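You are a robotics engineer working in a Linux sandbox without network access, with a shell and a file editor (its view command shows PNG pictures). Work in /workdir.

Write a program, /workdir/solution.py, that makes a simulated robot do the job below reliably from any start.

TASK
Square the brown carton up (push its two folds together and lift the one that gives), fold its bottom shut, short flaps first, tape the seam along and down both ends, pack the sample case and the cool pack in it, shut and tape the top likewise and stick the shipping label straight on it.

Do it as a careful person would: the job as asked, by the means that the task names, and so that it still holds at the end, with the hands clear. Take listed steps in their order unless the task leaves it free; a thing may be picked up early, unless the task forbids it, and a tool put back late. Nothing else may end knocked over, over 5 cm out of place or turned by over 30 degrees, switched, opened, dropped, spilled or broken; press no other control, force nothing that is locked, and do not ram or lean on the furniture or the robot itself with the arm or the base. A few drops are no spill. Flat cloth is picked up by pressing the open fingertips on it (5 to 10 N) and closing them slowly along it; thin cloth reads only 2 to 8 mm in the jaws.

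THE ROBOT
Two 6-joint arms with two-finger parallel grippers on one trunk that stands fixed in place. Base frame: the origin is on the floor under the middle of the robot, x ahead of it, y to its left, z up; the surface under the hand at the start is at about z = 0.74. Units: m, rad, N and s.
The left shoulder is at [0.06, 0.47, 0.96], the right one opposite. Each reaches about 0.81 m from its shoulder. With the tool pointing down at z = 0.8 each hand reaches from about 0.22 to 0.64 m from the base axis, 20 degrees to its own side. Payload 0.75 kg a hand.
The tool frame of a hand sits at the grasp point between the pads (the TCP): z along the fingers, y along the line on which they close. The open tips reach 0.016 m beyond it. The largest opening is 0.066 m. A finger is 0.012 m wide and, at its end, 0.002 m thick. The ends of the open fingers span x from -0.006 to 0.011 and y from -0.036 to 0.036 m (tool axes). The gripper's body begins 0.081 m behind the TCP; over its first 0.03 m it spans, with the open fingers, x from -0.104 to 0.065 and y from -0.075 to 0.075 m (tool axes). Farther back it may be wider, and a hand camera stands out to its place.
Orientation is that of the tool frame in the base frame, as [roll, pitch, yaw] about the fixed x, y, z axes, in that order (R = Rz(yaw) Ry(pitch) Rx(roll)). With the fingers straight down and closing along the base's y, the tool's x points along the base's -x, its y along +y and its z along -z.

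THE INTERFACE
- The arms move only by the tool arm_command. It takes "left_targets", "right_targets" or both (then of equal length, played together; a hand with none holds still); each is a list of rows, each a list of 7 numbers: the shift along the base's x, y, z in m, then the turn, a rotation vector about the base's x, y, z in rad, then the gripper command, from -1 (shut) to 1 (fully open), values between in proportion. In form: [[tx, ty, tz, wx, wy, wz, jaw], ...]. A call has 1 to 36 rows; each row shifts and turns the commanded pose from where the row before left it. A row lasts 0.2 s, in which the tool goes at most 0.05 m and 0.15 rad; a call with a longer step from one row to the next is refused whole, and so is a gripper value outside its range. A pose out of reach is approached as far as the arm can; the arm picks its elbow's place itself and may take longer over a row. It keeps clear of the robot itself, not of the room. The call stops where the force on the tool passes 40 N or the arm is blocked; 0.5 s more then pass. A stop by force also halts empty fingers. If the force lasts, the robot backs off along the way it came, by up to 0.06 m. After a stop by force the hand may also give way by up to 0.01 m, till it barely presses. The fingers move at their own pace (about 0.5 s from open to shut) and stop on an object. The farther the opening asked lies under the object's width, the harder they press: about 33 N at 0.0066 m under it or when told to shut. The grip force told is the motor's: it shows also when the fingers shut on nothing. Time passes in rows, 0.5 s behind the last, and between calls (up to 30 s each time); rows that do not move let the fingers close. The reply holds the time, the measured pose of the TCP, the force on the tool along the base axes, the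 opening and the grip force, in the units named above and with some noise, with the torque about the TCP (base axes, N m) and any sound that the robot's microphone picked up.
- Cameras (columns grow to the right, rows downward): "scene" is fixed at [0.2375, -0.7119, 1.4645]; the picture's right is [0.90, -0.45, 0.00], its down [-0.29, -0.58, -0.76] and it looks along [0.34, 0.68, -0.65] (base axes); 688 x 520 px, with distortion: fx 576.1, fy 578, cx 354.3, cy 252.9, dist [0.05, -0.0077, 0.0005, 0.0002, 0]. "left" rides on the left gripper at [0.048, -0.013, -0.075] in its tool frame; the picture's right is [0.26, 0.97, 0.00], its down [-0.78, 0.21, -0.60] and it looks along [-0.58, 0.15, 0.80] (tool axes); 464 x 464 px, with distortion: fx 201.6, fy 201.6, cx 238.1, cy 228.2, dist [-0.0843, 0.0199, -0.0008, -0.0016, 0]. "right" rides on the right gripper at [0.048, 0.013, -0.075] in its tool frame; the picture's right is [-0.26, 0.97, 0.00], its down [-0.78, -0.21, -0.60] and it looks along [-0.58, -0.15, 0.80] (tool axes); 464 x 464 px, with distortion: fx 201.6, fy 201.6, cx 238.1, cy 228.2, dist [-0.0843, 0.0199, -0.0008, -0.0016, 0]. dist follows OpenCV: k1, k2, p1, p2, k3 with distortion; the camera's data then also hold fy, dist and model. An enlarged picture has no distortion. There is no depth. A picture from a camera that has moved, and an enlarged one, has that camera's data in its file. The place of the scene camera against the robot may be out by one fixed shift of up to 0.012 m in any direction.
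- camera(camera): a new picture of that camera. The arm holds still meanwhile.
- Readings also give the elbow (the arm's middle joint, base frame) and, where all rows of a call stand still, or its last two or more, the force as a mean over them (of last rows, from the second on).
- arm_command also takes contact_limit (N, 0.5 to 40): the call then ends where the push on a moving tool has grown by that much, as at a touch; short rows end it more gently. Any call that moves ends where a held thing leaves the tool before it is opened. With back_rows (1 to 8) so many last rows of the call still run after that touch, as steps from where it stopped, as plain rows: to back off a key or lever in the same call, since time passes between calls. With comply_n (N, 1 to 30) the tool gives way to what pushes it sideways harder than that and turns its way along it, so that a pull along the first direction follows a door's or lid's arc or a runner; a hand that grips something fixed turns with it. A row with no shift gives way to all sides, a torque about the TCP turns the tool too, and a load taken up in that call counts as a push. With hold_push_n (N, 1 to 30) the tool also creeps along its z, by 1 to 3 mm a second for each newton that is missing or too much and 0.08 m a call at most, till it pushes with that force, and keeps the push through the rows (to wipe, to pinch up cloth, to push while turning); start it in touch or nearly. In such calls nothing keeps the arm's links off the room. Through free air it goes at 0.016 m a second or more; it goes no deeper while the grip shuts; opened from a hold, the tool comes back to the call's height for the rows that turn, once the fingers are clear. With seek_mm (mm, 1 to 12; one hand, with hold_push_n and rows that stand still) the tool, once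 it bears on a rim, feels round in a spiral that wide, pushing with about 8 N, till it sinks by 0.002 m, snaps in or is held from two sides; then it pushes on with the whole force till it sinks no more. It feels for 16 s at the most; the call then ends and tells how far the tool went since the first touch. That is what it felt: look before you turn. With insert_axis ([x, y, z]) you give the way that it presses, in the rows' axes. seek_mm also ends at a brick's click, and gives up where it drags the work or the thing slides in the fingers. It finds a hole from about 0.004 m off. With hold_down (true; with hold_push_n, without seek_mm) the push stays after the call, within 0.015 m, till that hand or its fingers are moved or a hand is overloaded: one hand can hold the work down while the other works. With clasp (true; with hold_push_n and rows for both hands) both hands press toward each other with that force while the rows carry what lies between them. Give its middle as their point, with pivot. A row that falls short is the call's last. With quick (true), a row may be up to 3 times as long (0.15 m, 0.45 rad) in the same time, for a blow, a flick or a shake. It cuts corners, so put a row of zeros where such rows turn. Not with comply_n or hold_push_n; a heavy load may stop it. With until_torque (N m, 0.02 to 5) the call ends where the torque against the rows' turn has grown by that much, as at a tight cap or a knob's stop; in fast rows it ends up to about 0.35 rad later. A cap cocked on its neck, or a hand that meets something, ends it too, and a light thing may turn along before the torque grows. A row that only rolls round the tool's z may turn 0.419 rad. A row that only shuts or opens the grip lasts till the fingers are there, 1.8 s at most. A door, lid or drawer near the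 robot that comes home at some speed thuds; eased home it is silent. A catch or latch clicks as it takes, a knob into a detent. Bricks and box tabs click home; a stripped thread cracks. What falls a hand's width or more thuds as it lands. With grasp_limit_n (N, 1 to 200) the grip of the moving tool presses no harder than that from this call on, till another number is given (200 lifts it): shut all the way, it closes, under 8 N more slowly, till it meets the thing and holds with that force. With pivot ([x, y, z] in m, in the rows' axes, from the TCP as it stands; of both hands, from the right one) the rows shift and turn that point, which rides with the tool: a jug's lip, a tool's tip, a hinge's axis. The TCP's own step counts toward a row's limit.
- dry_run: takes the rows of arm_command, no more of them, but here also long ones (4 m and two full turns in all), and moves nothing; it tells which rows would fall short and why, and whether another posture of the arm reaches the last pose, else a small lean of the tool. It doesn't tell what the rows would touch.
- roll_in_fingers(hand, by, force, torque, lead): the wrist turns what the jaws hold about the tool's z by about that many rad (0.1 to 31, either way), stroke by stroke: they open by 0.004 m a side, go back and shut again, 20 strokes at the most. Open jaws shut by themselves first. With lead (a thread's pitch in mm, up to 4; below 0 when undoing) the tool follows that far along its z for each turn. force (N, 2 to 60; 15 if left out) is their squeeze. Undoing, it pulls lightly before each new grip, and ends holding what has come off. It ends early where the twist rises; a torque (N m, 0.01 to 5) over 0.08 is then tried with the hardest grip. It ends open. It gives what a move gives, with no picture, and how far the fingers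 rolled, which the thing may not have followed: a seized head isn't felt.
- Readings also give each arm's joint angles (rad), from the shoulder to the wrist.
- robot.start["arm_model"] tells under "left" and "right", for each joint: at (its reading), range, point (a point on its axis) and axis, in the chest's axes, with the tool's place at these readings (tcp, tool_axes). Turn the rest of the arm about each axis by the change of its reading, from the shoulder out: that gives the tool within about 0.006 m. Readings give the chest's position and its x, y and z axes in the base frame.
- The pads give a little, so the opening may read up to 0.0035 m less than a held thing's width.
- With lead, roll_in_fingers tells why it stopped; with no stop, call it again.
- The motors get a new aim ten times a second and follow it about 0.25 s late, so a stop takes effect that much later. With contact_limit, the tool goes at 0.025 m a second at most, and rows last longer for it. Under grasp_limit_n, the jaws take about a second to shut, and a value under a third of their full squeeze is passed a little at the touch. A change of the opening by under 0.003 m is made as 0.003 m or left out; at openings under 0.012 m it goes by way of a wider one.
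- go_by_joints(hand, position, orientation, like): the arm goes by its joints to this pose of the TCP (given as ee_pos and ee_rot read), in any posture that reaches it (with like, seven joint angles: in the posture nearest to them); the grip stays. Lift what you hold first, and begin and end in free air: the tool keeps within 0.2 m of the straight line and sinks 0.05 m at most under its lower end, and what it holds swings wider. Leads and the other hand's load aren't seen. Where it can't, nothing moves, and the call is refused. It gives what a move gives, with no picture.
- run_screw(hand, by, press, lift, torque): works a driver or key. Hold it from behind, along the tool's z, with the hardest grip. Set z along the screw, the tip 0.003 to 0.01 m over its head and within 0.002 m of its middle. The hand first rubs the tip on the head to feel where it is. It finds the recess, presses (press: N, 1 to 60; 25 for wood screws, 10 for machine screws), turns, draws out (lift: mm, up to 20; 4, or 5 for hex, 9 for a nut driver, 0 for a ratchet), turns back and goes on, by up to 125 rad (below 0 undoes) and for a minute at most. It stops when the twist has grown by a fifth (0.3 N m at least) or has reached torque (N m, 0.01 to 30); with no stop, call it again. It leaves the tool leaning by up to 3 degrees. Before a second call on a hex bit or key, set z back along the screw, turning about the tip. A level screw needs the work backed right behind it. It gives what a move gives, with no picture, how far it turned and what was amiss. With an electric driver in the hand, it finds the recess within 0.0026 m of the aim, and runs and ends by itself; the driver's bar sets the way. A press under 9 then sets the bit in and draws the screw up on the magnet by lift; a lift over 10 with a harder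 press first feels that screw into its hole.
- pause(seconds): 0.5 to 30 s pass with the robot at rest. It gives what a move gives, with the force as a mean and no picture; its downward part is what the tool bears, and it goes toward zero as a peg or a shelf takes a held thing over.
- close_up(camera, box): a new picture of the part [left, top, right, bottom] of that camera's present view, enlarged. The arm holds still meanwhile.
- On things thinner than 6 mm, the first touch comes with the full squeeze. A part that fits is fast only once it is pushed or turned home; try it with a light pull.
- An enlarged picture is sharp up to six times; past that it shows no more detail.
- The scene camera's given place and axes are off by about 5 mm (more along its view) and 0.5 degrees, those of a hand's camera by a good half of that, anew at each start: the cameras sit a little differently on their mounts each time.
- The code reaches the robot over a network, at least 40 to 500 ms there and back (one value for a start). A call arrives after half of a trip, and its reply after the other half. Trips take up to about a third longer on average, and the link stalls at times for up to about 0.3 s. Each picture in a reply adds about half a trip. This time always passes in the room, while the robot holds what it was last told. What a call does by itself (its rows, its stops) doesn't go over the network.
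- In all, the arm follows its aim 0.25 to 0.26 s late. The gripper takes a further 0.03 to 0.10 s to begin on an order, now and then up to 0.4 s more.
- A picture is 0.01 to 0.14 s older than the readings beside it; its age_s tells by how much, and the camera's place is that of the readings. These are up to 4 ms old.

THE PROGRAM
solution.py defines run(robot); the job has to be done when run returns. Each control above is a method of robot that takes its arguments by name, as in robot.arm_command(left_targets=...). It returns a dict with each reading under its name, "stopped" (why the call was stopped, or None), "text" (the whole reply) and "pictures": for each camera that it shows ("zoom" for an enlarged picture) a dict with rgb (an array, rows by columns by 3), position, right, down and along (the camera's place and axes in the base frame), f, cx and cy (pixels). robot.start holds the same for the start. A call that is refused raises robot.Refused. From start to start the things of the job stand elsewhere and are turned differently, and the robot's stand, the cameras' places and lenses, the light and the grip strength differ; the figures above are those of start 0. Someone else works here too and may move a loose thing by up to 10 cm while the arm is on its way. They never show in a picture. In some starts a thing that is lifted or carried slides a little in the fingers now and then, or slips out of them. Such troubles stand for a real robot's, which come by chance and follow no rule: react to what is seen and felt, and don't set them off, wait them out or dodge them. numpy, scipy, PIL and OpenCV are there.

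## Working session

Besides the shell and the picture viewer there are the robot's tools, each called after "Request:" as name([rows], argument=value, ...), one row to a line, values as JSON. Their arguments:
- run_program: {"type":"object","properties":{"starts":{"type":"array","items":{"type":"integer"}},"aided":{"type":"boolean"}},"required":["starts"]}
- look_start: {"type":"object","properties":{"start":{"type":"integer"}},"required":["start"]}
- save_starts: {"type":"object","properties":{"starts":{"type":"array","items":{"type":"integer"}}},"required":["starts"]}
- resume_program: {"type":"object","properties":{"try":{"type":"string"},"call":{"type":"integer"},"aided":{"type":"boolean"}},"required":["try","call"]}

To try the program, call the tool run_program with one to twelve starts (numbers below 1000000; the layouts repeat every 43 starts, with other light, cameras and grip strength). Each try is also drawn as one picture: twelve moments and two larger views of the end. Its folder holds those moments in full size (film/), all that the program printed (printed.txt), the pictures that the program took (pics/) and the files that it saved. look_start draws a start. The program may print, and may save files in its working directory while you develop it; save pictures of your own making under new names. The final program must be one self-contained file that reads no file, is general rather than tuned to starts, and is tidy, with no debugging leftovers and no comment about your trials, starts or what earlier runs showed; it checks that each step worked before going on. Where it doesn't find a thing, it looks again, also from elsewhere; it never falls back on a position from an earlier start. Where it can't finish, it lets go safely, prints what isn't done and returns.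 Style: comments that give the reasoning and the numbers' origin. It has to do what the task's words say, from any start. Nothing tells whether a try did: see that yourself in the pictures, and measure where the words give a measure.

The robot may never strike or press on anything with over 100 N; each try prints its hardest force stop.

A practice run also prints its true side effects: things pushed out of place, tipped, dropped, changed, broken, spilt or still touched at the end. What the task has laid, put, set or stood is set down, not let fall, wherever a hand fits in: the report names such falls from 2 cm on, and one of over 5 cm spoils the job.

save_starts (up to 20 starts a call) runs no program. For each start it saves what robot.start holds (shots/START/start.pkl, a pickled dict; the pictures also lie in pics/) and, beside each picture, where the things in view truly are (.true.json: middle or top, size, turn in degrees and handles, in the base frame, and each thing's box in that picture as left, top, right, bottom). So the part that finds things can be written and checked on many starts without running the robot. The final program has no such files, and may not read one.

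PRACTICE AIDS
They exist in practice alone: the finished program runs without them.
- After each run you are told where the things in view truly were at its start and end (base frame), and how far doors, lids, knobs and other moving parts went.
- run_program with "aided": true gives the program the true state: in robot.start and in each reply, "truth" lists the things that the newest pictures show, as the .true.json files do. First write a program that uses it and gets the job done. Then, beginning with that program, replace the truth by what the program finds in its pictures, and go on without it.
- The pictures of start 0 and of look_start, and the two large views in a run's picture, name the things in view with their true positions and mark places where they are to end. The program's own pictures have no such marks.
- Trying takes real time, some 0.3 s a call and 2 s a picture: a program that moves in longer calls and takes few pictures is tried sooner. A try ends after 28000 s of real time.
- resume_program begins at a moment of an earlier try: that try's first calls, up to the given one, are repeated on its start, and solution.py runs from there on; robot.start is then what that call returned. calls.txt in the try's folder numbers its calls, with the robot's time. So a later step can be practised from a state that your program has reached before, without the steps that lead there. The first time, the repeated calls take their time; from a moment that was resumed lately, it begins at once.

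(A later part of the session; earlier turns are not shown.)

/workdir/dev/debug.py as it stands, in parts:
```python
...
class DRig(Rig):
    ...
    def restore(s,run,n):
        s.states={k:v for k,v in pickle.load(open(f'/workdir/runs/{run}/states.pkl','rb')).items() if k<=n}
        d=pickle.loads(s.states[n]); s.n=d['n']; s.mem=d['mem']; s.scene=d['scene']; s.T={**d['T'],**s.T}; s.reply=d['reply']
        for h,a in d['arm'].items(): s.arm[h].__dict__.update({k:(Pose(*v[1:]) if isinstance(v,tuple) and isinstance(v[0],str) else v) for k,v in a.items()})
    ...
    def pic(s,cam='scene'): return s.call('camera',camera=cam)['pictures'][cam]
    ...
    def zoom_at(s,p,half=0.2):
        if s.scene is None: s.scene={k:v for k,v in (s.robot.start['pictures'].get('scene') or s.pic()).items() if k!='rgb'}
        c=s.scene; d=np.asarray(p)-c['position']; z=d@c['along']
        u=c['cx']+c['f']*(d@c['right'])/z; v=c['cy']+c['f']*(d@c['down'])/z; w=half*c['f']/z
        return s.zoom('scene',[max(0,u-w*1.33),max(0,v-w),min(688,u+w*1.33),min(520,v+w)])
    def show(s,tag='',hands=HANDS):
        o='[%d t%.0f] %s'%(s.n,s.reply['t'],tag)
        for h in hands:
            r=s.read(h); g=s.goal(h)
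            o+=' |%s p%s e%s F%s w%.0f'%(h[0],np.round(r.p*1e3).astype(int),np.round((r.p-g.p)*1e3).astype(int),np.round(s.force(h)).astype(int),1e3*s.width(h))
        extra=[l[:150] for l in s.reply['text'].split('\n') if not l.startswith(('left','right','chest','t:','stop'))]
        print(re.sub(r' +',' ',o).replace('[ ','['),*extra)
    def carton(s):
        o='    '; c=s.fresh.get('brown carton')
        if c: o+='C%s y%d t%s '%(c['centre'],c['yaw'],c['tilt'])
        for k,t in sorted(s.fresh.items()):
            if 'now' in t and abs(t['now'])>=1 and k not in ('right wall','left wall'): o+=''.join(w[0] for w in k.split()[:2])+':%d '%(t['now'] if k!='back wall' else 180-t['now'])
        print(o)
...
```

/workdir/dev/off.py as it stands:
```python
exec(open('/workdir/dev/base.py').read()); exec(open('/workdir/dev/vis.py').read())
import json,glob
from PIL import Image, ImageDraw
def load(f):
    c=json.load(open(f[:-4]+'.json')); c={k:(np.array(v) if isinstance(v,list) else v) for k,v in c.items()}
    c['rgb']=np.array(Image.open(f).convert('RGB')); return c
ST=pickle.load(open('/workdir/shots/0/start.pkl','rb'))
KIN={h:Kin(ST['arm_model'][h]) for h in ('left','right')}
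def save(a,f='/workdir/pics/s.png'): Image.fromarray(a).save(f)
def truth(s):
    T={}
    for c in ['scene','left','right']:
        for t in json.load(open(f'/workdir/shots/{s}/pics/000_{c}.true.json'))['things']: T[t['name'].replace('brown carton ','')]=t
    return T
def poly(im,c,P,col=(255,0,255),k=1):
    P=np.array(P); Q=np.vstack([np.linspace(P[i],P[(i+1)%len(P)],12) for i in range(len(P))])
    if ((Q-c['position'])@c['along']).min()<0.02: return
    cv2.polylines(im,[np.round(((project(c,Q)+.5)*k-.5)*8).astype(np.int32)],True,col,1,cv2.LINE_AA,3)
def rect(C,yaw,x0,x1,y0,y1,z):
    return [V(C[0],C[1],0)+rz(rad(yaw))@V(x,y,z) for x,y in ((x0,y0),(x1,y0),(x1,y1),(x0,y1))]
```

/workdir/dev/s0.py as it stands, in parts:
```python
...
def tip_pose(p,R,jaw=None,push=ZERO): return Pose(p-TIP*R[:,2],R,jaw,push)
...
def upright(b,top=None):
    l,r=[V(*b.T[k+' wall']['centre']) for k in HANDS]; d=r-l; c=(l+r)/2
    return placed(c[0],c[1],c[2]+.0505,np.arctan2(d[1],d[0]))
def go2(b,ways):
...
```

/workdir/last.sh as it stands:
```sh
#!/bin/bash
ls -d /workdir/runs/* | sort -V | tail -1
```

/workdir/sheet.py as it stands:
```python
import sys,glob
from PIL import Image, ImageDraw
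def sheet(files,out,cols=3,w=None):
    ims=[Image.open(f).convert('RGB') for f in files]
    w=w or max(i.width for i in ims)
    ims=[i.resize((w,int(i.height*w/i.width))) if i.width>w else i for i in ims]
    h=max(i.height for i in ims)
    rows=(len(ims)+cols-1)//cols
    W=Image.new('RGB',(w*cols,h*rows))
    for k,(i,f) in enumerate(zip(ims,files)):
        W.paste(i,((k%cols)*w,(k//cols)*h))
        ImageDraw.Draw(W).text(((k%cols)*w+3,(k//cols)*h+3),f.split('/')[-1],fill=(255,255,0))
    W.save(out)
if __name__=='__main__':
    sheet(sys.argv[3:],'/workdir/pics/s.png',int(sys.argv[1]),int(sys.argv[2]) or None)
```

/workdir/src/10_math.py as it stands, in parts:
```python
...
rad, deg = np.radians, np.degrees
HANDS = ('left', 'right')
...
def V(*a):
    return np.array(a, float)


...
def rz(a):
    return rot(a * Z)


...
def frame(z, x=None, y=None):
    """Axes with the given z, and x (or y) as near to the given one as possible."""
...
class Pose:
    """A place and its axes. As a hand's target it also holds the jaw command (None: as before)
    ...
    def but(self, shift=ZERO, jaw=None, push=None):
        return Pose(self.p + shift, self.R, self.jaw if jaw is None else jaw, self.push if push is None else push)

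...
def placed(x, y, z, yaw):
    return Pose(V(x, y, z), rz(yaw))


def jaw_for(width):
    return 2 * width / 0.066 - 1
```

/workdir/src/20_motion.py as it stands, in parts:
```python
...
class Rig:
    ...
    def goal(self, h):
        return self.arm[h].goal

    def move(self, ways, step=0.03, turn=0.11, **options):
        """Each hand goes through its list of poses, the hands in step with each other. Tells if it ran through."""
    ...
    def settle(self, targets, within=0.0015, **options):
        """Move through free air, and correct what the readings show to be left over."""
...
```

```bash
cd /workdir && cat dev/s0.py dev/e12.py; cat mk.sh res.sh; ls runs/006_start0/pics runs/009_start24/pics; ls runs | tail -5
```

```text
L_,W_,H_,FL=0.21,0.145,0.101,0.074
def tip_pose(p,R,jaw=None,push=ZERO): return Pose(p-TIP*R[:,2],R,jaw,push)
def go(b,targets):
    t={}
    for h,p in targets.items():
        a=b.arm[h]; t[h]=(p,a.solve(p))
    b.swing(t); b.trim(*targets); 
def square(b,C):
    def L(x,z,t,F=(0,0)):
        t=rad(t); return C@tip_pose(V(x,0,z),frame(V(np.sin(t),0,-np.cos(t)),y=Y),-1,V(F[0],0,F[1]))
    def R(x,z,F=(0,0),t=22):
        t=rad(t); return C@tip_pose(V(x,0,z)-.033*V(np.cos(t),0,-np.sin(t)),frame(V(-np.sin(t),0,-np.cos(t)),x=-Y),1,V(F[0],0,F[1]))
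    def loc(h,w): return C.R.T@(b.read(h).p-w.p)
    go(b,dict(left=L(-.125,.2,20),right=R(.27,.2)))
    b.settle(dict(left=L(-.118,.02,20),right=R(.265,.02))); b.show('over')
    b.move(dict(left=L(-.118,-.02,20)),contact_limit=4); zl=loc('left',L(0,0,20))[2]
    b.move(dict(right=R(.265,-.02)),contact_limit=4); zr=loc('right',R(0,0))[2]; b.show('down'); print(zl,zr)
    b.move(dict(right=R(.265,zr+.02),left=L(-.118,zl+.01,20)),step=.005); b.trim('left','right')
    b.settle(dict(right=R(.26,zr+.009),left=L(-.118,zl,20)),step=.005); b.show('up')
    b.move(dict(right=R(.228,zr+.009)),step=.005); b.show('in'); b.carton()
    xc=loc('right',R(0,0))[0]; xl=loc('left',L(0,0,20))[0]; print(xl,xc,loc('right',R(0,zr)))
    def at(th,f,dx=0,down=0,dr=0):
        th=rad(th); d=unit([L_+W_*np.cos(th),W_*np.sin(th)])
        return R(xc-W_+(W_+dr)*np.cos(th)+dx,zr+.004+(W_+dr)*np.sin(th),-f*d-down*V(np.cos(th),np.sin(th)))
    b.move(dict(left=L(xl,zl,20,(6,0)),right=at(2,8))); b.show('squeeze')
    b.move(dict(left=L(xl,zl,20,(13,0)),right=at(10,15)),step=.005); b.show('10'); b.carton()
    b.move(dict(left=[L(xl,zl,20,(11,0)),L(xl,zl,20,(4,0))],right=[at(20,13),at(40,5,0,2)]),step=.01); b.show('40'); b.carton()
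    b.move(dict(left=[L(xl+.02*k,zl+.005+.001*k,20+4*k,(2,0)) for k in range(1,6)],right=[at(40+8*k,2,.02*k,4) for k in range(1,6)]),step=.01); b.show('80'); b.carton()
    b.move(dict(left=L(xl+.11,.014,50,(3,0)),right=at(92,2,.11,7)),step=.005); b.show('92'); b.carton()
    b.move(dict(left=[L(xl+.07,.016,50),L(-.12,.12,45),L(-.2,.25,20)],right=[at(98,1,.11,8),at(103,1,.11,8)]),step=.015); b.show('left off'); b.carton()
    b.move(dict(right=[at(t,1,.11,5) for t in (110,118,126,134)]),step=.01); b.show('134'); b.carton()
    b.pause(8); b.carton()
    b.move(dict(right=[at(t,0,.11,0,d) for t,d in ((126,.002),(116,.003),(106,.004),(96,.006),(86,.012),(76,.03))]+[R(.33,.25)]),step=.01); b.show('back'); b.carton()
def path_between(A,B,lo,hi,clear=.015,n=8):
    """box poses from A to B, the corners (lo..hi in box axes) just clear of the table"""
    corners=V(*[(x,y,z) for x in (lo[0],hi[0]) for y in (lo[1],hi[1]) for z in (lo[2],hi[2])])
    out=[A]
    for k in range(n+1):
        P=A.toward(B,k/n); out.append(P.but(shift=Z*(TABLE+clear-(P@corners)[:,2].min())))
    return out+[B]
def clasp_plan(b,path,n_left,half,jaw=0.0,verbose=True,off=ZERO,phs=(-30,-20,-10,0,10,20,30)):
    """n_left: outward wall normal (box axes) for left hand"""
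    mid=path[len(path)//2]; res={}
    for h,s in (('left',1),('right',-1)):
        n=s*n_left; arm=b.arm[h]; best=[]
        down=mid.R.T@(-Z); down=unit(down-n*(down@n))
        for inc in (25,30,35,40):
            for ph in phs:
                d=rot(n*rad(ph))@down; z=-n*np.cos(rad(inc))+d*np.sin(rad(inc))
                for blk in (1,-1):
                    if blk==1 and inc>40: continue
                    R=frame(z,x=blk*d); g=tip_pose(off+n*(half+.006*np.sin(rad(inc))),R,jaw_for(jaw))
                    poses=[path[0]@g.but(shift=n*.04)]+[P@g for P in path]+[path[-1]@g.but(shift=n*.04)]
                    low=min((p@BODY)[:,2].min() for p in poses)-TABLE
                    for flip in (0,1):
                        q0=arm.solve(poses[0])
                        if flip: q0=wrap(q0*V(1,1,1,1,-1,1)+V(0,0,0,np.pi,0,np.pi))
                        qs,m=arm.follow(poses,q0)
                        best.append((min(m,.3)+min(0,low-.075)*10-.002*abs(inc-35)-.001*abs(ph)-.1*flip,m,low,inc,ph,blk,flip,g,qs))
        best.sort(key=lambda t:-t[0]); res[h]=best[0]
        if verbose:
            for t in best[:2]: print(h,np.round(t[:7],3),np.round(t[8][0],2),np.round(t[8][-1],2))
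    return res
def clasp(b,path,n_left,half,force=6,off=ZERO,**kw):
    pl=clasp_plan(b,path,n_left,half,off=off,**kw); N=dict(left=n_left,right=-n_left); G={h:pl[h][7] for h in HANDS}
    pre={h:path[0]@G[h].but(shift=N[h]*.04) for h in HANDS}
    up={h:pre[h].but(shift=.12*Z) for h in HANDS}
    b.swing({h:(up[h],b.arm[h].solve(up[h],pl[h][8][0])) for h in HANDS}); b.trim(*HANDS)
    b.settle({h:[pre[h],path[0]@G[h].but(shift=N[h]*.015)] for h in HANDS}); b.show('pre')
    b.move({h:path[0]@G[h].but(push=-N[h]*force) for h in HANDS},step=.005); b.show('clasped'); b.carton()
    b.move({h:[P@G[h].but(push=-N[h]*force) for P in path[1:len(path)//2+1]] for h in HANDS},step=.012,turn=.07); b.show('mid'); b.carton(); b.zoom_at(path[0].p,.25)
    b.move({h:[P@G[h].but(push=-N[h]*force) for P in path[len(path)//2+1:]] for h in HANDS},step=.012,turn=.07); b.show('end'); b.carton(); b.zoom_at(path[-1].p,.25)
    b.move({h:[path[-1]@G[h],path[-1]@G[h].but(shift=N[h]*.04)] for h in HANDS},step=.01); b.show('open'); b.carton()
def upright(b,top=None):
    l,r=[V(*b.T[k+' wall']['centre']) for k in HANDS]; d=r-l; c=(l+r)/2
    return placed(c[0],c[1],c[2]+.0505,np.arctan2(d[1],d[0]))
def go2(b,ways):
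    t={}
    for h,w in ways.items():
        a=b.arm[h]; c=[]
        for flip in (0,1):
            q0=a.solve(w[0])
            if flip: q0=wrap(q0*V(1,1,1,1,-1,1)+V(0,0,0,np.pi,0,np.pi))
            qs,m=a.follow(w,q0); c.append((min(m,.25)-.05*(q0[4]*a.q[4]<0),m,qs))
        _,m,qs=max(c,key=lambda t:t[0]); print(h,'margin %.2f'%m,np.round(qs[0],2),np.round(qs[-1],2)); t[h]=(w[0],qs[0])
    b.swing(t); b.trim(*ways)
def main(b):
    b.restore('035_start24',54)
    K=upright(b); K2=placed(.39,-.05,K.p[2],0)
    b.move({h:b.goal(h).but(shift=V(0,.1*b.arm[h].side,.1)) for h in HANDS})
    b.move(dict(left=b.goal('left').but(shift=V(-.05,.12,0))))
    g=Pose(V(0,-.0745,.04),frame(-Z,y=Y),jaw_for(.03))
    way=[K@g.but(shift=.07*Z),K@g]+[(K.toward(K2,f)@g).but(shift=.02*Z) for f in (0,.25,.5,.75,1)]
    go2(b,dict(right=way)); b.settle(dict(right=way[:2])); b.show('at')
    b.move(dict(right=[way[1].but(jaw=-1)]*3),grasp_limit_n=15); b.show('grip'); b.carton()
    b.move(dict(right=way[2].but(jaw=-1)),step=.01); b.show('lift'); b.carton(); b.zoom_at(K.p,.25)
    b.move(dict(right=[w.but(jaw=-1) for w in way[3:]]),step=.015,turn=.1); b.show('turned'); b.carton()
    b.move(dict(right=(K2@g).but(jaw=-1)),step=.01); b.carton()
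    b.move(dict(right=[K2@g,K2@g,K2@g.but(shift=.09*Z)])); b.show('off'); b.carton()
    K=upright(b); print(K.p,deg(K.yaw)); N=dict(left=Y,right=-Y)
    def F(h,phi,t,f=0,gap=0,r=.05):
        n=N[h]; phi,t=rad(phi),rad(t); along=-n*np.sin(phi)+Z*np.cos(phi); out=n*np.cos(phi)+Z*np.sin(phi)
        R=frame(-n*np.sin(t)-Z*np.cos(t),x=Z)
        p=n*.0745+r*along+out*(.002+gap+.006*abs(R[:,0]@out))
        return K@tip_pose(p,R,-1,-out*f)
    seq=[(10,50,1),(20,48,2),(30,46,3),(50,43,3),(70,40,3),(90,38,4)]
    b.move(dict(right=b.goal('right').but(shift=V(0,-.1,.02))))
    go2(b,{h:[F(h,0,50,0,.04).but(shift=.08*Z),F(h,0,50,0,.015)]+[F(h,*s) for s in seq] for h in HANDS})
    b.settle({h:F(h,0,50,0,.015) for h in HANDS}); b.show('pre')
    for s in seq:
        ok=b.move({h:F(h,*s) for h in HANDS},step=.008); b.show(str(s)); b.carton()
        if abs(b.force('left')[1])>18: return
    b.zoom_at(K.p,.2)
    b.pause(3)
    b.move({h:[F(h,70,40),F(h,50,43),F(h,30,46,0,.04)] for h in HANDS},step=.01); b.show('off'); b.carton()
    b.zoom_at(K.p,.2)
#!/bin/bash
cd /workdir; cat src/[1-8]*.py dev/debug.py "$@" > solution.py; python3 -m py_compile solution.py
#!/bin/bash
cd /workdir; L=$(./last.sh); echo $L $(date +%T); cat $L/log.txt; tail -n 8 $L/printed.txt | grep -v '^$'; python3 sheet.py ${1:-3} ${2:-450} $(ls $L/pics/*.png | grep -v /000_) 2>/dev/null
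runs/006_start0/pics:
000_left.json
000_left.png
000_right.json
000_right.png
000_scene.json
000_scene.png
001_zoom.json
001_zoom.png
002_zoom.json
002_zoom.png
003_zoom.json
003_zoom.png
004_zoom.json
004_zoom.png
006_right.json
006_right.png
007_zoom.json
007_zoom.png

runs/009_start24/pics:
015_right.json
015_right.png
018_scene.json
018_scene.png
019_zoom.json
019_zoom.png
021_zoom.json
021_zoom.png
024_zoom.json
024_zoom.png
026_zoom.json
026_zoom.png
028_zoom.json
028_zoom.png
031_zoom.json
031_zoom.png
032_start24
033_start24
034_start24
035_start24
036_start24
```

```bash
cd /workdir && python3 sheet.py 3 600 runs/006_start0/pics/00[1-7]_*.png && cat dev/reach.py && python3 -c "
import pickle
d=pickle.load(open('shots/24/start.pkl','rb')); print(d.keys())
import json
for t in json.load(open('shots/24/pics/000_scene.true.json')): print(t)
" | cut -c1-400
```

```text
exec(open('/workdir/dev/off.py').read())
K=KIN['right']; print(K.rng.T); print(K.at); print(K.pt); print(K.ax)
def gunpose(C,yaw,s,z,lam,alpha=0):
    S=-rz(rad(yaw))[:,0]; Z=V(0,0,1); lam=rad(lam)
    u=-(np.sin(lam)*S+np.cos(lam)*Z); v=-np.cos(lam)*S+np.sin(lam)*Z; w=np.cross(u,v)
    p=V(C[0],C[1],TABLE)+S*s+Z*z-.1835*u+.0335*v
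    a=rad(alpha); return p,frame(-w*np.cos(a)+u*np.sin(a),x=-u)
def ev(C,yaw,h,alpha=0):
    path=[(-.125,h-.05,-10),(-.125,h+.012,-10),(-.05,h+.012,0),(.05,h+.012,25),(.121,h+.012,45),(.121,h-.055,55),(.121,h-.055,25)]
    best=None
    for q4 in (-1.5,1.5):
      for q3 in (-1.5,0,1.5):
        q=V(.6,0,1,q3,q4,0); o=[];Q=[]
        for s,z,l in path:
            p,R=gunpose(C,yaw,s,z,l,alpha); q,e=K.ik(p,R,q,150); Q.append(q); W=p-.2*R[:,2]; o.append((e,np.linalg.norm(W-V(.06,-.47,.96))))
        Q=np.array(Q); o=np.array(o); sc=o[:,0].max()*100+np.abs(np.diff(Q,axis=0)).max()
        if best is None or sc<best[0]: best=(sc,Q,o)
    return best
for yaw in (20,0,-20,-40,-60):
  for C in ((.40,-.05),(.43,-.12),(.38,-.15)):
    for h in (.177,.108):
        sc,Q,o=ev(C,yaw,h); print(yaw,C,h,'err%.3f'%o[:,0].max(),'reach',o[:,1].min().round(2),o[:,1].max().round(2),'q3',Q[:,3].round(1),'q4',Q[:,4].round(1))
dict_keys(['stopped', 'text', 't', 'left_ee_pos', 'left_ee_rot', 'left_contact_force', 'left_wrist_torque', 'left_grip_width', 'left_gripper_force', 'left_joint angles', 'left_elbow', 'right_ee_pos', 'right_ee_rot', 'right_contact_force', 'right_wrist_torque', 'right_grip_width', 'right_gripper_force', 'right_joint angles', 'right_elbow', 'chest position', 'chest axes', 'pictures', 'arm_model'])
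time_s
things
```

View /workdir/pics/s.png

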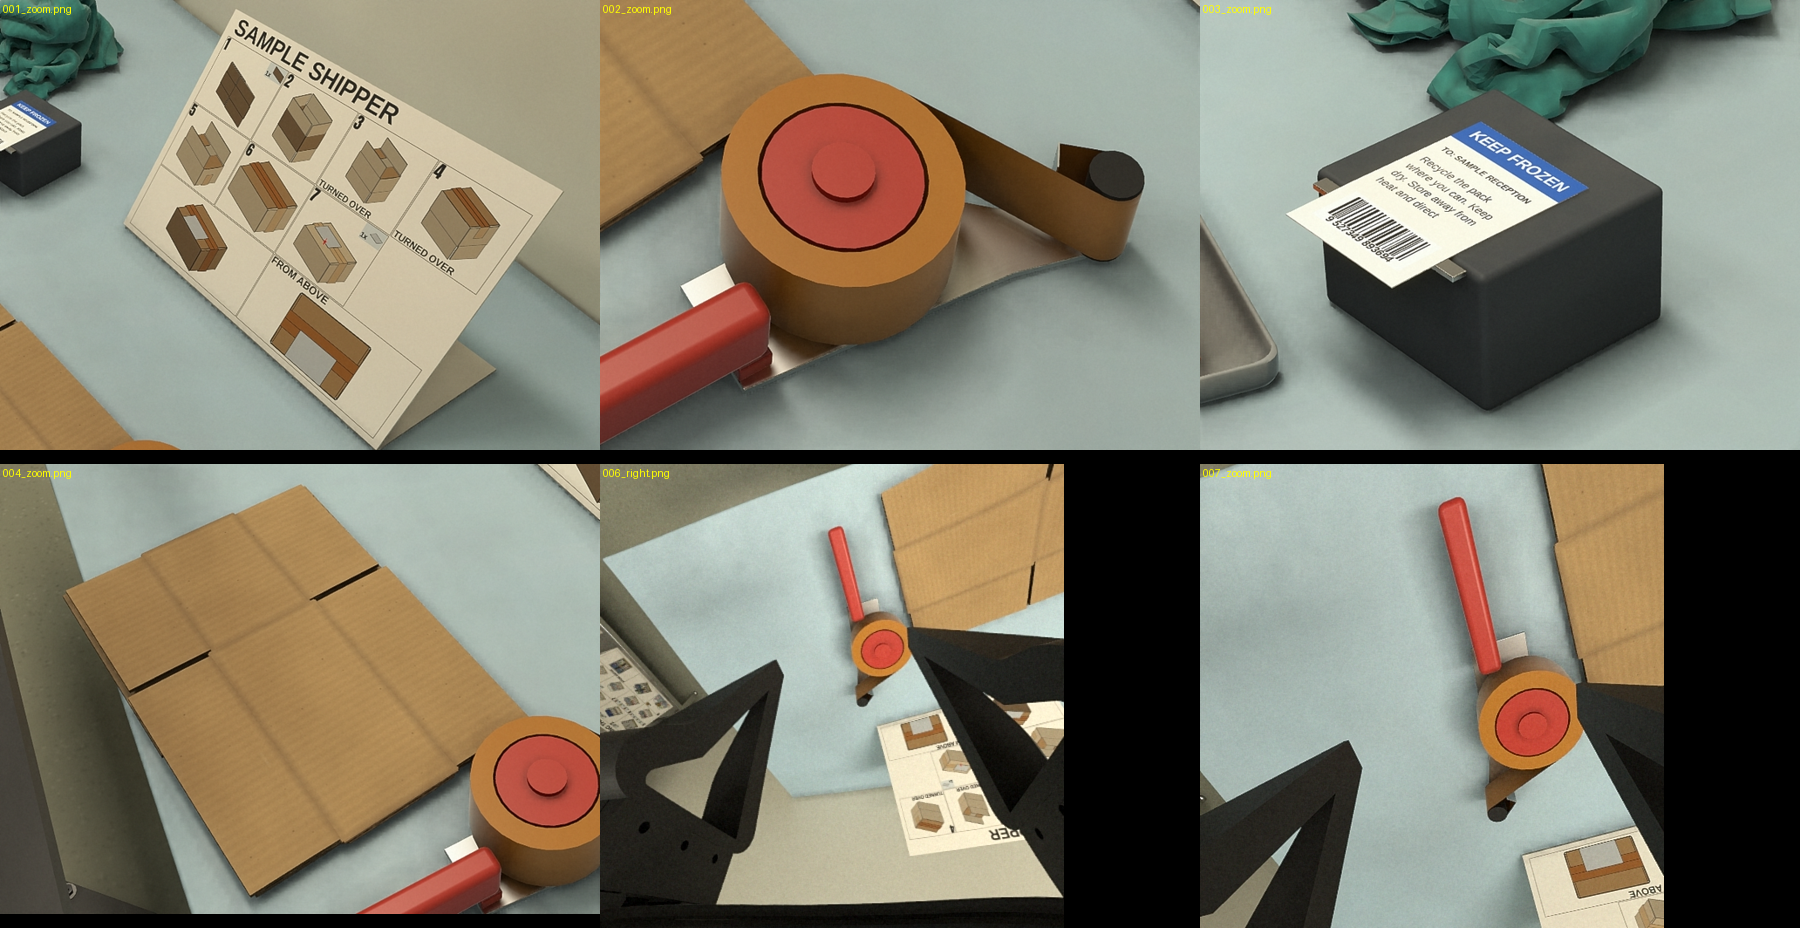

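```bash
cd /workdir && python3 sheet.py 3 600 runs/009_start24/pics/0[1-3]*.png; python3 -c "
import json
for t in json.load(open('shots/24/pics/000_scene.true.json'))['things']: print(t)
" | cut -c1-600
```

```text
{'name': 'brown carton', 'centre': [0.367, -0.028, 0.742], 'size': [0.21, 0.101, 0.004], 'yaw': -90.0, 'tilt': 0, 'foot_top_z': [0.74, 0.743]}
{'name': 'sample case', 'centre': [0.414, 0.22, 0.771], 'size': [0.13, 0.052, 0.054], 'yaw': -90.0, 'tilt': 0, 'foot_top_z': [0.744, 0.798], 'box': [202, 232, 263, 269]}
{'name': 'brown carton inside', 'top': [0.322, -0.028, 0.816], 'size': [0.198, 0.133], 'yaw': -90.0}
{'name': 'cool pack', 'centre': [0.31, 0.22, 0.761], 'size': [0.14, 0.052, 0.034], 'yaw': -90.0, 'tilt': 0, 'foot_top_z': [0.744, 0.778], 'box': [198, 286, 272, 323]}
{'name': 'shipping label', 'centre': [0.536, 0.19, 0.815], 'size': [0.076, 0.114, 0.0], 'yaw': -90.0, 'tilt': 0, 'foot_top_z': [0.814, 0.816], 'box': [205, 154, 252, 217]}
{'name': 'brown carton left wall', 'centre': [0.367, 0.005, 0.748], 'moves': 'turns', 'axis': [-1.0, 0.0, 0.0], 'pivot': [0.367, -0.068, 0.749], 'now': 2.0, 'shut_open': [90.0, 0.0], 'box': [299, 236, 375, 289]}
{'name': 'brown carton left bottom flap', 'centre': [0.283, 0.005, 0.748], 'handles': [[0.255, -0.019, 0.749]], 'moves': 'turns', 'axis': [0.0, -1.0, 0.03], 'pivot': [0.32, 0.005, 0.748], 'now': 0.0, 'shut_open': [90.0, 0.0], 'box': [308, 277, 382, 324]}
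{'name': 'brown carton front bottom flap', 'centre': [0.279, -0.028, 0.742], 'handles': [[0.251, 0.006, 0.742]], 'moves': 'turns', 'axis': [0.0, 1.0, 0.0], 'pivot': [0.316, -0.028, 0.742], 'now': 0.0, 'shut_open': [90.0, 0.0], 'box': [314, 279, 410, 326]}
{'name': 'brown carton back wall', 'centre': [0.367, -0.173, 0.751], 'moves': 'turns', 'axis': [-1.0, 0.0, 0.0], 'pivot': [0.367, -0.278, 0.749], 'now': 178.0, 'shut_open': [90.0, 0.0], 'box': [374, 213, 475, 277]}
{'name': 'brown carton left top flap', 'centre': [0.451, 0.005, 0.748], 'handles': [[0.479, 0.005, 0.748]], 'moves': 'turns', 'axis': [0.0, 1.0, -0.03], 'pivot': [0.414, 0.005, 0.748], 'now': 0.0, 'shut_open': [90.0, 0.0], 'box': [296, 197, 362, 242]}
{'name': 'brown carton back bottom flap', 'centre': [0.279, -0.173, 0.751], 'handles': [[0.251, -0.207, 0.751]], 'moves': 'turns', 'axis': [0.0, -1.0, 0.0], 'pivot': [0.316, -0.173, 0.751], 'now': 0.0, 'shut_open': [90.0, 0.0], 'box': [380, 270, 486, 314]}
{'name': 'brown carton front top flap', 'centre': [0.455, -0.028, 0.742], 'handles': [[0.483, -0.028, 0.742]], 'moves': 'turns', 'axis': [0.0, -1.0, 0.0], 'pivot': [0.418, -0.028, 0.742], 'now': 0.0, 'shut_open': [90.0, 0.0], 'box': [296, 196, 366, 208]}
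{'name': 'brown carton back top flap', 'centre': [0.455, -0.173, 0.751], 'handles': [[0.483, -0.173, 0.751]], 'moves': 'turns', 'axis': [0.0, 1.0, 0.0], 'pivot': [0.418, -0.173, 0.751], 'now': 0.0, 'shut_open': [90.0, 0.0], 'box': [388, 179, 469, 219]}
{'name': 'cold goods tray', 'centre': [0.362, 0.22, 0.748], 'size': [0.18, 0.22, 0.016], 'yaw': -90.0, 'tilt': 0, 'foot_top_z': [0.74, 0.756], 'box': [190, 219, 284, 341]}
{'name': 'label feeder', 'centre': [0.562, 0.19, 0.777], 'size': [0.12, 0.118, 0.075], 'yaw': -90.0, 'tilt': 0, 'foot_top_z': [0.74, 0.815], 'box': [194, 140, 267, 210]}
{'name': 'red tape gun', 'centre': [0.407, -0.4, 0.769], 'size': [0.307, 0.125, 0.058], 'yaw': 0.0, 'tilt': 0, 'foot_top_z': [0.74, 0.798], 'handles': [[0.313, -0.417, 0.769]], 'box': [494, 126, 566, 279]}
```

View /workdir/pics/s.png

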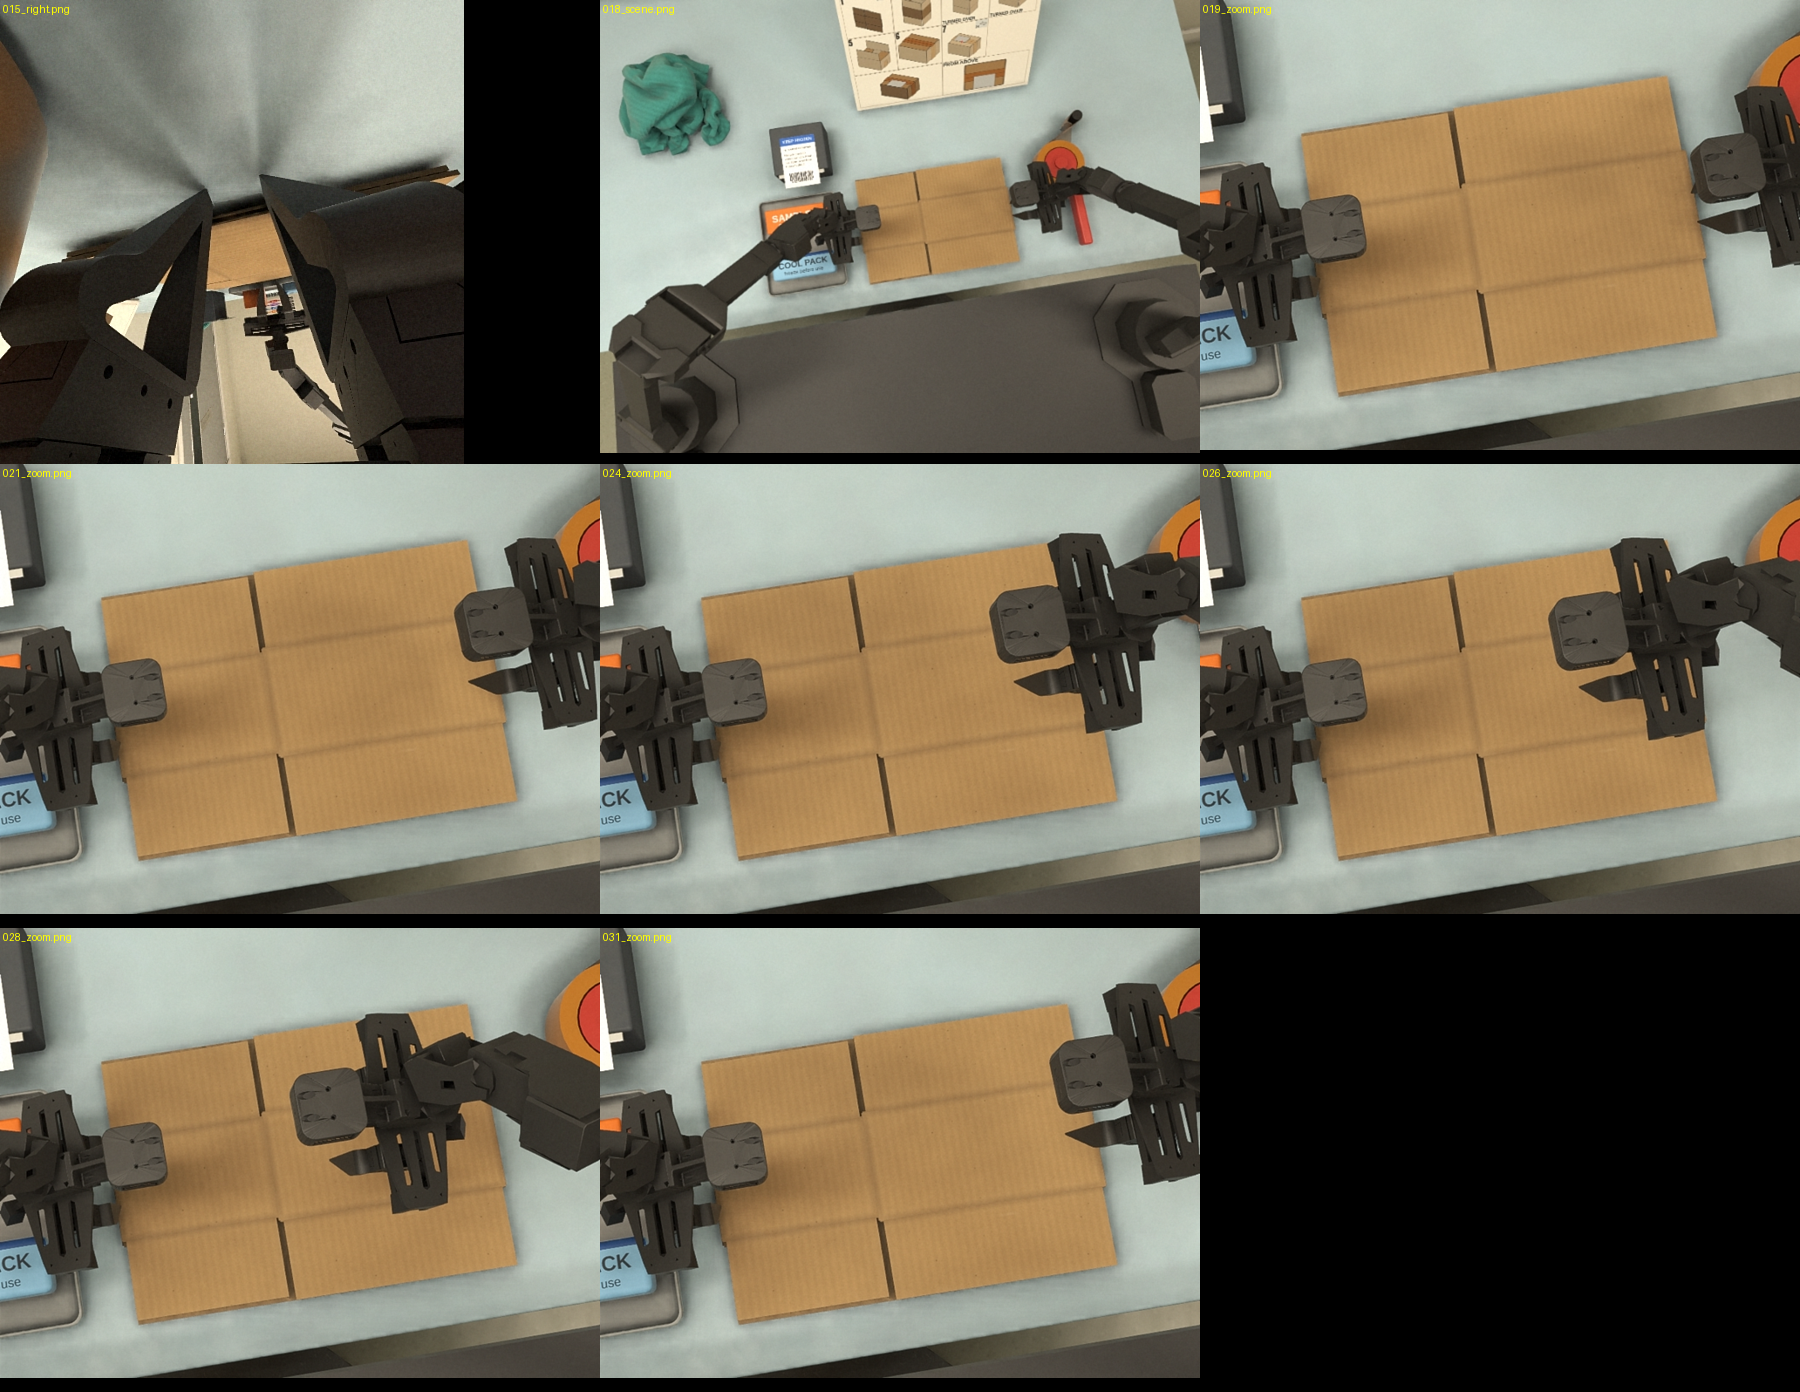

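View /workdir/runs/006_start0/pics/002_zoom.png

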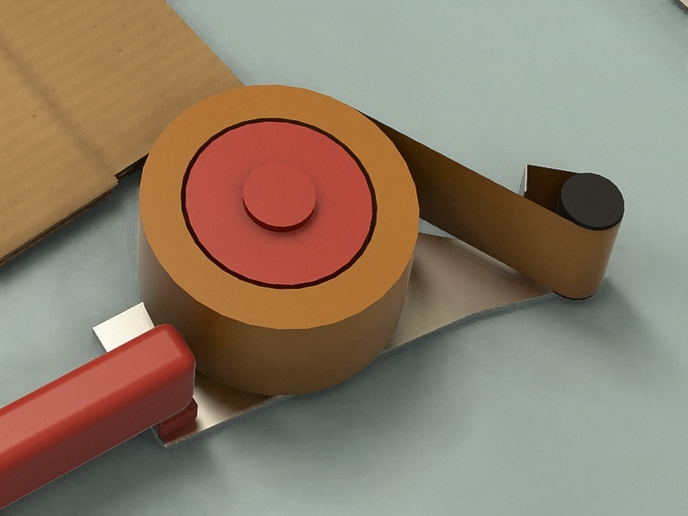

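```bash
cd /workdir && cat > dev/s1.py <<'EOF'
ROLLER=V(.1415,-.0505,0)
GRASP=Pose(V(-.042,-.017,0),frame(-Z,x=-X))
def gun_at(K,x,z,lam,push=(0,0),y=0,grasp=None):
    """tool pose with the roller centre at (x,y,z) of K; travel toward -x"""
    lam=rad(lam); S=-X
    u=-(np.sin(lam)*S+np.cos(lam)*Z); v=-np.cos(lam)*S+np.sin(lam)*Z
    R=np.column_stack([u,v,np.cross(u,v)]); G=Pose(V(x,y,z)-R@ROLLER,R)
    P=K@G@(grasp or GRASP); P.jaw=-1; P.push=K.R@V(push[0],0,push[1]); return P
def straddle(K,x,z,f=0,t=40,az=0):
    t=rad(t); R=rz(rad(az))@frame(V(np.sin(t),0,-np.cos(t)),x=Z)
    return K@tip_pose(V(x,0,z+.006*np.sin(t)),R,1,-f*Z)
def take_gun(b):
    g=b.T['red tape gun']; G=placed(*g['centre'],rad(g['yaw'])); b.mem['gun']=(G.p,G.R)
    P=(G@GRASP).but(jaw=jaw_for(.05))
    go2(b,dict(right=[P.but(shift=.15*Z),P])); b.settle(dict(right=[P.but(shift=.05*Z),P])); b.show('at gun')
    b.move(dict(right=[P.but(jaw=-1)]*3),grasp_limit_n=200); b.show('grip')
    b.arm['right'].load=(3,V(-.07,.01,0))
    b.move(dict(right=[P.but(shift=.03*Z,jaw=-1),P.but(shift=.3*Z,jaw=-1)]),step=.02); b.show('lifted')
def gun_true(b):
    g=b.fresh.get('red tape gun'); print('    gun',g and {k:g[k] for k in ('centre','yaw','tilt','handles') if k in g},[k for k in b.fresh if 'tape' in k and 'gun' not in k])
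EOF
cat > dev/e13.py <<'EOF'
def main(b):
    b.restore('036_start24',82)
    K=upright(b); print(K.p,deg(K.yaw))
    b.move({h:b.goal(h).but(shift=V(0,.08*b.arm[h].side,.1)) for h in HANDS})
    take_gun(b); gun_true(b); b.pic('right')
    path=[gun_at(K,*a) for a in ((.16,.08,-10),(.15,-.045,-10),(.121,-.045,-10),(.121,.014,-10),(.05,.014,0),(-.05,.014,25),(-.121,.014,45),(-.121,-.055,55),(-.121,-.055,25))]
    go2(b,dict(right=path)); b.show('gun ready'); gun_true(b)
    go2(b,dict(left=[straddle(K,-.08,.1),straddle(K,-.08,0)]))
    b.settle(dict(left=straddle(K,-.08,.045))); b.show('over'); b.carton()
    for z,f in ((.025,3),(.012,6),(.003,8),(.002,12)):
        b.move(dict(left=straddle(K,-.08,z,f)),step=.005); b.show('press'); b.carton()
    b.settle(dict(right=path[1])); b.show('beside'); gun_true(b)
    b.zoom_at(K.p,.25); b.pic('right'); b.pic('left')
EOF
./mk.sh dev/s0.py dev/s1.py dev/e13.py
```

```text
(no output)
```

Request:
resume_program(try="036_start24", call=82, aided=true)

```text
start 24: the program ran to its end; ended at 273 s after 24 calls; force stops 0; side effects: shipper back bottom is still touched; shipper front bottom is still touched; tape gun is still touched; picture: runs/037_start24/film.png
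truly, at the start (base frame, m): brown carton middle [0.367, -0.028, 0.742], turned -90.0 degrees; sample case middle [0.414, 0.22, 0.771], turned -90.0 degrees; brown carton inside top [0.322, -0.028, 0.816], turned -90.0 degrees; cool pack middle [0.31, 0.22, 0.761], turned -90.0 degrees; shipping label middle [0.536, 0.19, 0.815], turned -90.0 degrees; brown carton left wall middle [0.367, 0.005, 0.748], turned to 2.0 degrees (shut 90.0, open 0.0); brown carton left bottom flap middle [0.283, 0.005, 0.748], turned to 0.0 degrees (shut 90.0, open 0.0); brown carton front bottom flap middle [0.279, -0.028, 0.742], turned to 0.0 degrees (shut 90.0, open 0.0); brown carton back wall middle [0.367, -0.173, 0.751], turned to 178.0 degrees (shut 90.0, open 0.0); brown carton left top flap middle [0.451, 0.005, 0.748], turned to 0.0 degrees (shut 90.0, open 0.0); brown carton back bottom flap middle [0.279, -0.173, 0.751], turned to 0.0 degrees (shut 90.0, open 0.0); brown carton front top flap middle [0.455, -0.028, 0.742], turned to 0.0 degrees (shut 90.0, open 0.0); brown carton back top flap middle [0.455, -0.173, 0.751], turned to 0.0 degrees (shut 90.0, open 0.0); cold goods tray middle [0.362, 0.22, 0.748], turned -90.0 degrees; label feeder middle [0.562, 0.19, 0.777], turned -90.0 degrees; red tape gun middle [0.407, -0.4, 0.769], turned 0.0 degrees
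truly, at the end (base frame, m): brown carton middle [0.392, -0.128, 0.864], turned 0.0 degrees; sample case middle [0.414, 0.22, 0.771], turned -90.0 degrees; brown carton inside top [0.392, -0.053, 0.909], turned 0.0 degrees; cool pack middle [0.31, 0.22, 0.761], turned -90.0 degrees; shipping label middle [0.536, 0.19, 0.815], turned -90.0 degrees; brown carton left bottom flap middle [0.323, -0.053, 0.911], turned to 90.0 degrees (shut 90.0, open 0.0); red tape gun middle [0.614, -0.046, 0.989], turned 175.0 degrees; brown carton left wall middle [0.286, -0.053, 0.864], turned to 89.9 degrees (shut 90.0, open 0.0); brown carton back bottom flap middle [0.393, -0.016, 0.914], turned to 90.3 degrees (shut 90.0, open 0.0); brown carton front bottom flap middle [0.392, -0.091, 0.914], turned to 90.3 degrees (shut 90.0, open 0.0); brown carton back wall middle [0.393, 0.021, 0.864], turned to 90.1 degrees (shut 90.0, open 0.0); brown carton left top flap middle [0.286, -0.053, 0.78], turned to -0.0 degrees (shut 90.0, open 0.0); brown carton right bottom flap middle [0.462, -0.054, 0.911], turned to 90.0 degrees (shut 90.0, open 0.0); brown carton right wall middle [0.499, -0.054, 0.864], turned to 89.9 degrees (shut 90.0, open 0.0); brown carton right top flap middle [0.499, -0.054, 0.78], turned to -0.0 degrees (shut 90.0, open 0.0); carton leaflet middle [0.757, -0.16, 0.873], turned -90.0 degrees
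truly, parts that move: brown carton left wall turns from 90 (shut) to 0 (open) degrees: 2 at the start, 2 to 91.8 on the way, 89.9 at the end; brown carton left bottom flap turns from 90 (shut) to 0 (open) degrees: 0 at the start, 0 to 90 on the way, 90 at the end; brown carton front bottom flap turns from 90 (shut) to 0 (open) degrees: 0 at the start, -2.1 to 90.3 on the way, 90.3 at the end; brown carton back wall turns from 90 (shut) to 0 (open) degrees: 178 at the start, 88.2 to 178 on the way, 90.1 at the end; brown carton left top flap turns from 90 (shut) to 0 (open) degrees: 0 at the start, 0 to 0 on the way, -0 at the end; brown carton back bottom flap turns from 90 (shut) to 0 (open) degrees: 0 at the start, 0 to 90.3 on the way, 90.3 at the end; brown carton front top flap turns from 90 (shut) to 0 (open) degrees: 0 at the start, -0.1 to 1.3 on the way, 0.5 at the end; brown carton back top flap turns from 90 (shut) to 0 (open) degrees: 0 at the start, 0 to 2 on the way, 0.9 at the end
```

```bash
cd /workdir && ./res.sh 4 450
```

```text
/workdir/runs/037_start24 08:09:45
[ 0.3925 -0.0535  0.9145] -0.26899229369648125
right margin 0.40 [ 0.17 -0.04  2.11  0.    1.07  0.17] [0.17 0.33 2.26 0.   0.55 0.17]
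[87 t243] at gun |l p[389 123 1093] e[-1 -1 3] F[1 -2 -2] w0 |r p[366 -416 769] e[1 1 0] F[-1 0 -4] w50
[88 t245] grip |l p[389 123 1094] e[-1 0 3] F[1 -1 -1] w0 |r p[366 -417 770] e[1 0 1] F[-1 -1 1] w22
[89 t248] lifted |l p[389 123 1094] e[-1 0 4] F[1 -1 -2] w0 |r p[369 -416 1070] e[4 1 1] F[1 0 -7] w22
    gun {'centre': [0.409, -0.4, 1.067], 'yaw': -1.0, 'tilt': 3, 'handles': [[0.315, -0.416, 1.071]]} []
right margin -0.25 [0.37 1.04 0.2  1.44 1.22 2.11] [0.93 0.02 2.36 2.35 0.99 0.08]
  STOP 91 right hand out of reach, approached as far as the arm can: row 18 (row 18: the arm is stretched; short by 0.013 m and 0.14 rad)
[91 t253] gun ready |l p[389 123 1095] e[-1 0 5] F[1 -2 0] w0 |r p[594 -90 1154] e[0 0 0] F[-4 -2 -4] w22
    gun {'centre': [0.613, -0.095, 1.112], 'yaw': -61.0, 'tilt': 77, 'handles': [[0.585, -0.075, 1.201]]} []
left margin 0.34 [ 1.36  0.69  0.79 -0.68  1.51 -1.8 ] [ 1.36  0.71  1.07 -0.72  1.27 -1.6 ]
[96 t264] over |l p[303 -53 975] e[0 0 0] F[-1 3 1] w66 |r p[594 -90 1155] e[0 0 0] F[-3 -1 -3] w22
    C[0.392, -0.128, 0.864] y0 t90 bb:42 bw:90 fb:46 lb:86 rb:86 
[97 t266] press |l p[303 -54 955] e[0 0 0] F[0 0 7] w66 |r p[594 -90 1155] e[0 0 0] F[-1 0 -4] w22
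    C[0.392, -0.128, 0.864] y0 t90 bb:59 bw:90 fb:61 lb:87 rb:87 
[98 t267] press |l p[303 -54 944] e[1 -1 1] F[0 0 12] w65 |r p[594 -90 1154] e[1 0 0] F[-1 -1 -4] w22
    C[0.392, -0.129, 0.864] y0 t90 bb:73 bw:90 fb:74 ft:1 lb:88 rb:88 
[99 t268] press |l p[303 -55 933] e[1 -2 -1] F[2 -3 14] w65 |r p[594 -90 1154] e[1 0 0] F[-2 0 -4] w22
    C[0.392, -0.128, 0.864] y0 t90 bb:89 bw:90 fb:88 ft:1 lb:89 rb:89 
[100 t269] press |l p[303 -54 931] e[1 -1 -1] F[-1 2 18] w65 |r p[594 -90 1154] e[1 0 0] F[-2 0 -3] w22
    C[0.392, -0.128, 0.864] y0 t90 bb:90 bw:90 fb:90 lb:90 rb:90 
[103 t272] beside |l p[303 -54 931] e[1 -1 -1] F[1 -5 20] w65 |r p[608 -52 1034] e[1 3 -10] F[16 6 -10] w22
    gun {'centre': [0.614, -0.046, 0.987], 'yaw': 175.0, 'tilt': 91, 'handles': [[0.615, -0.048, 1.082]]} []
```

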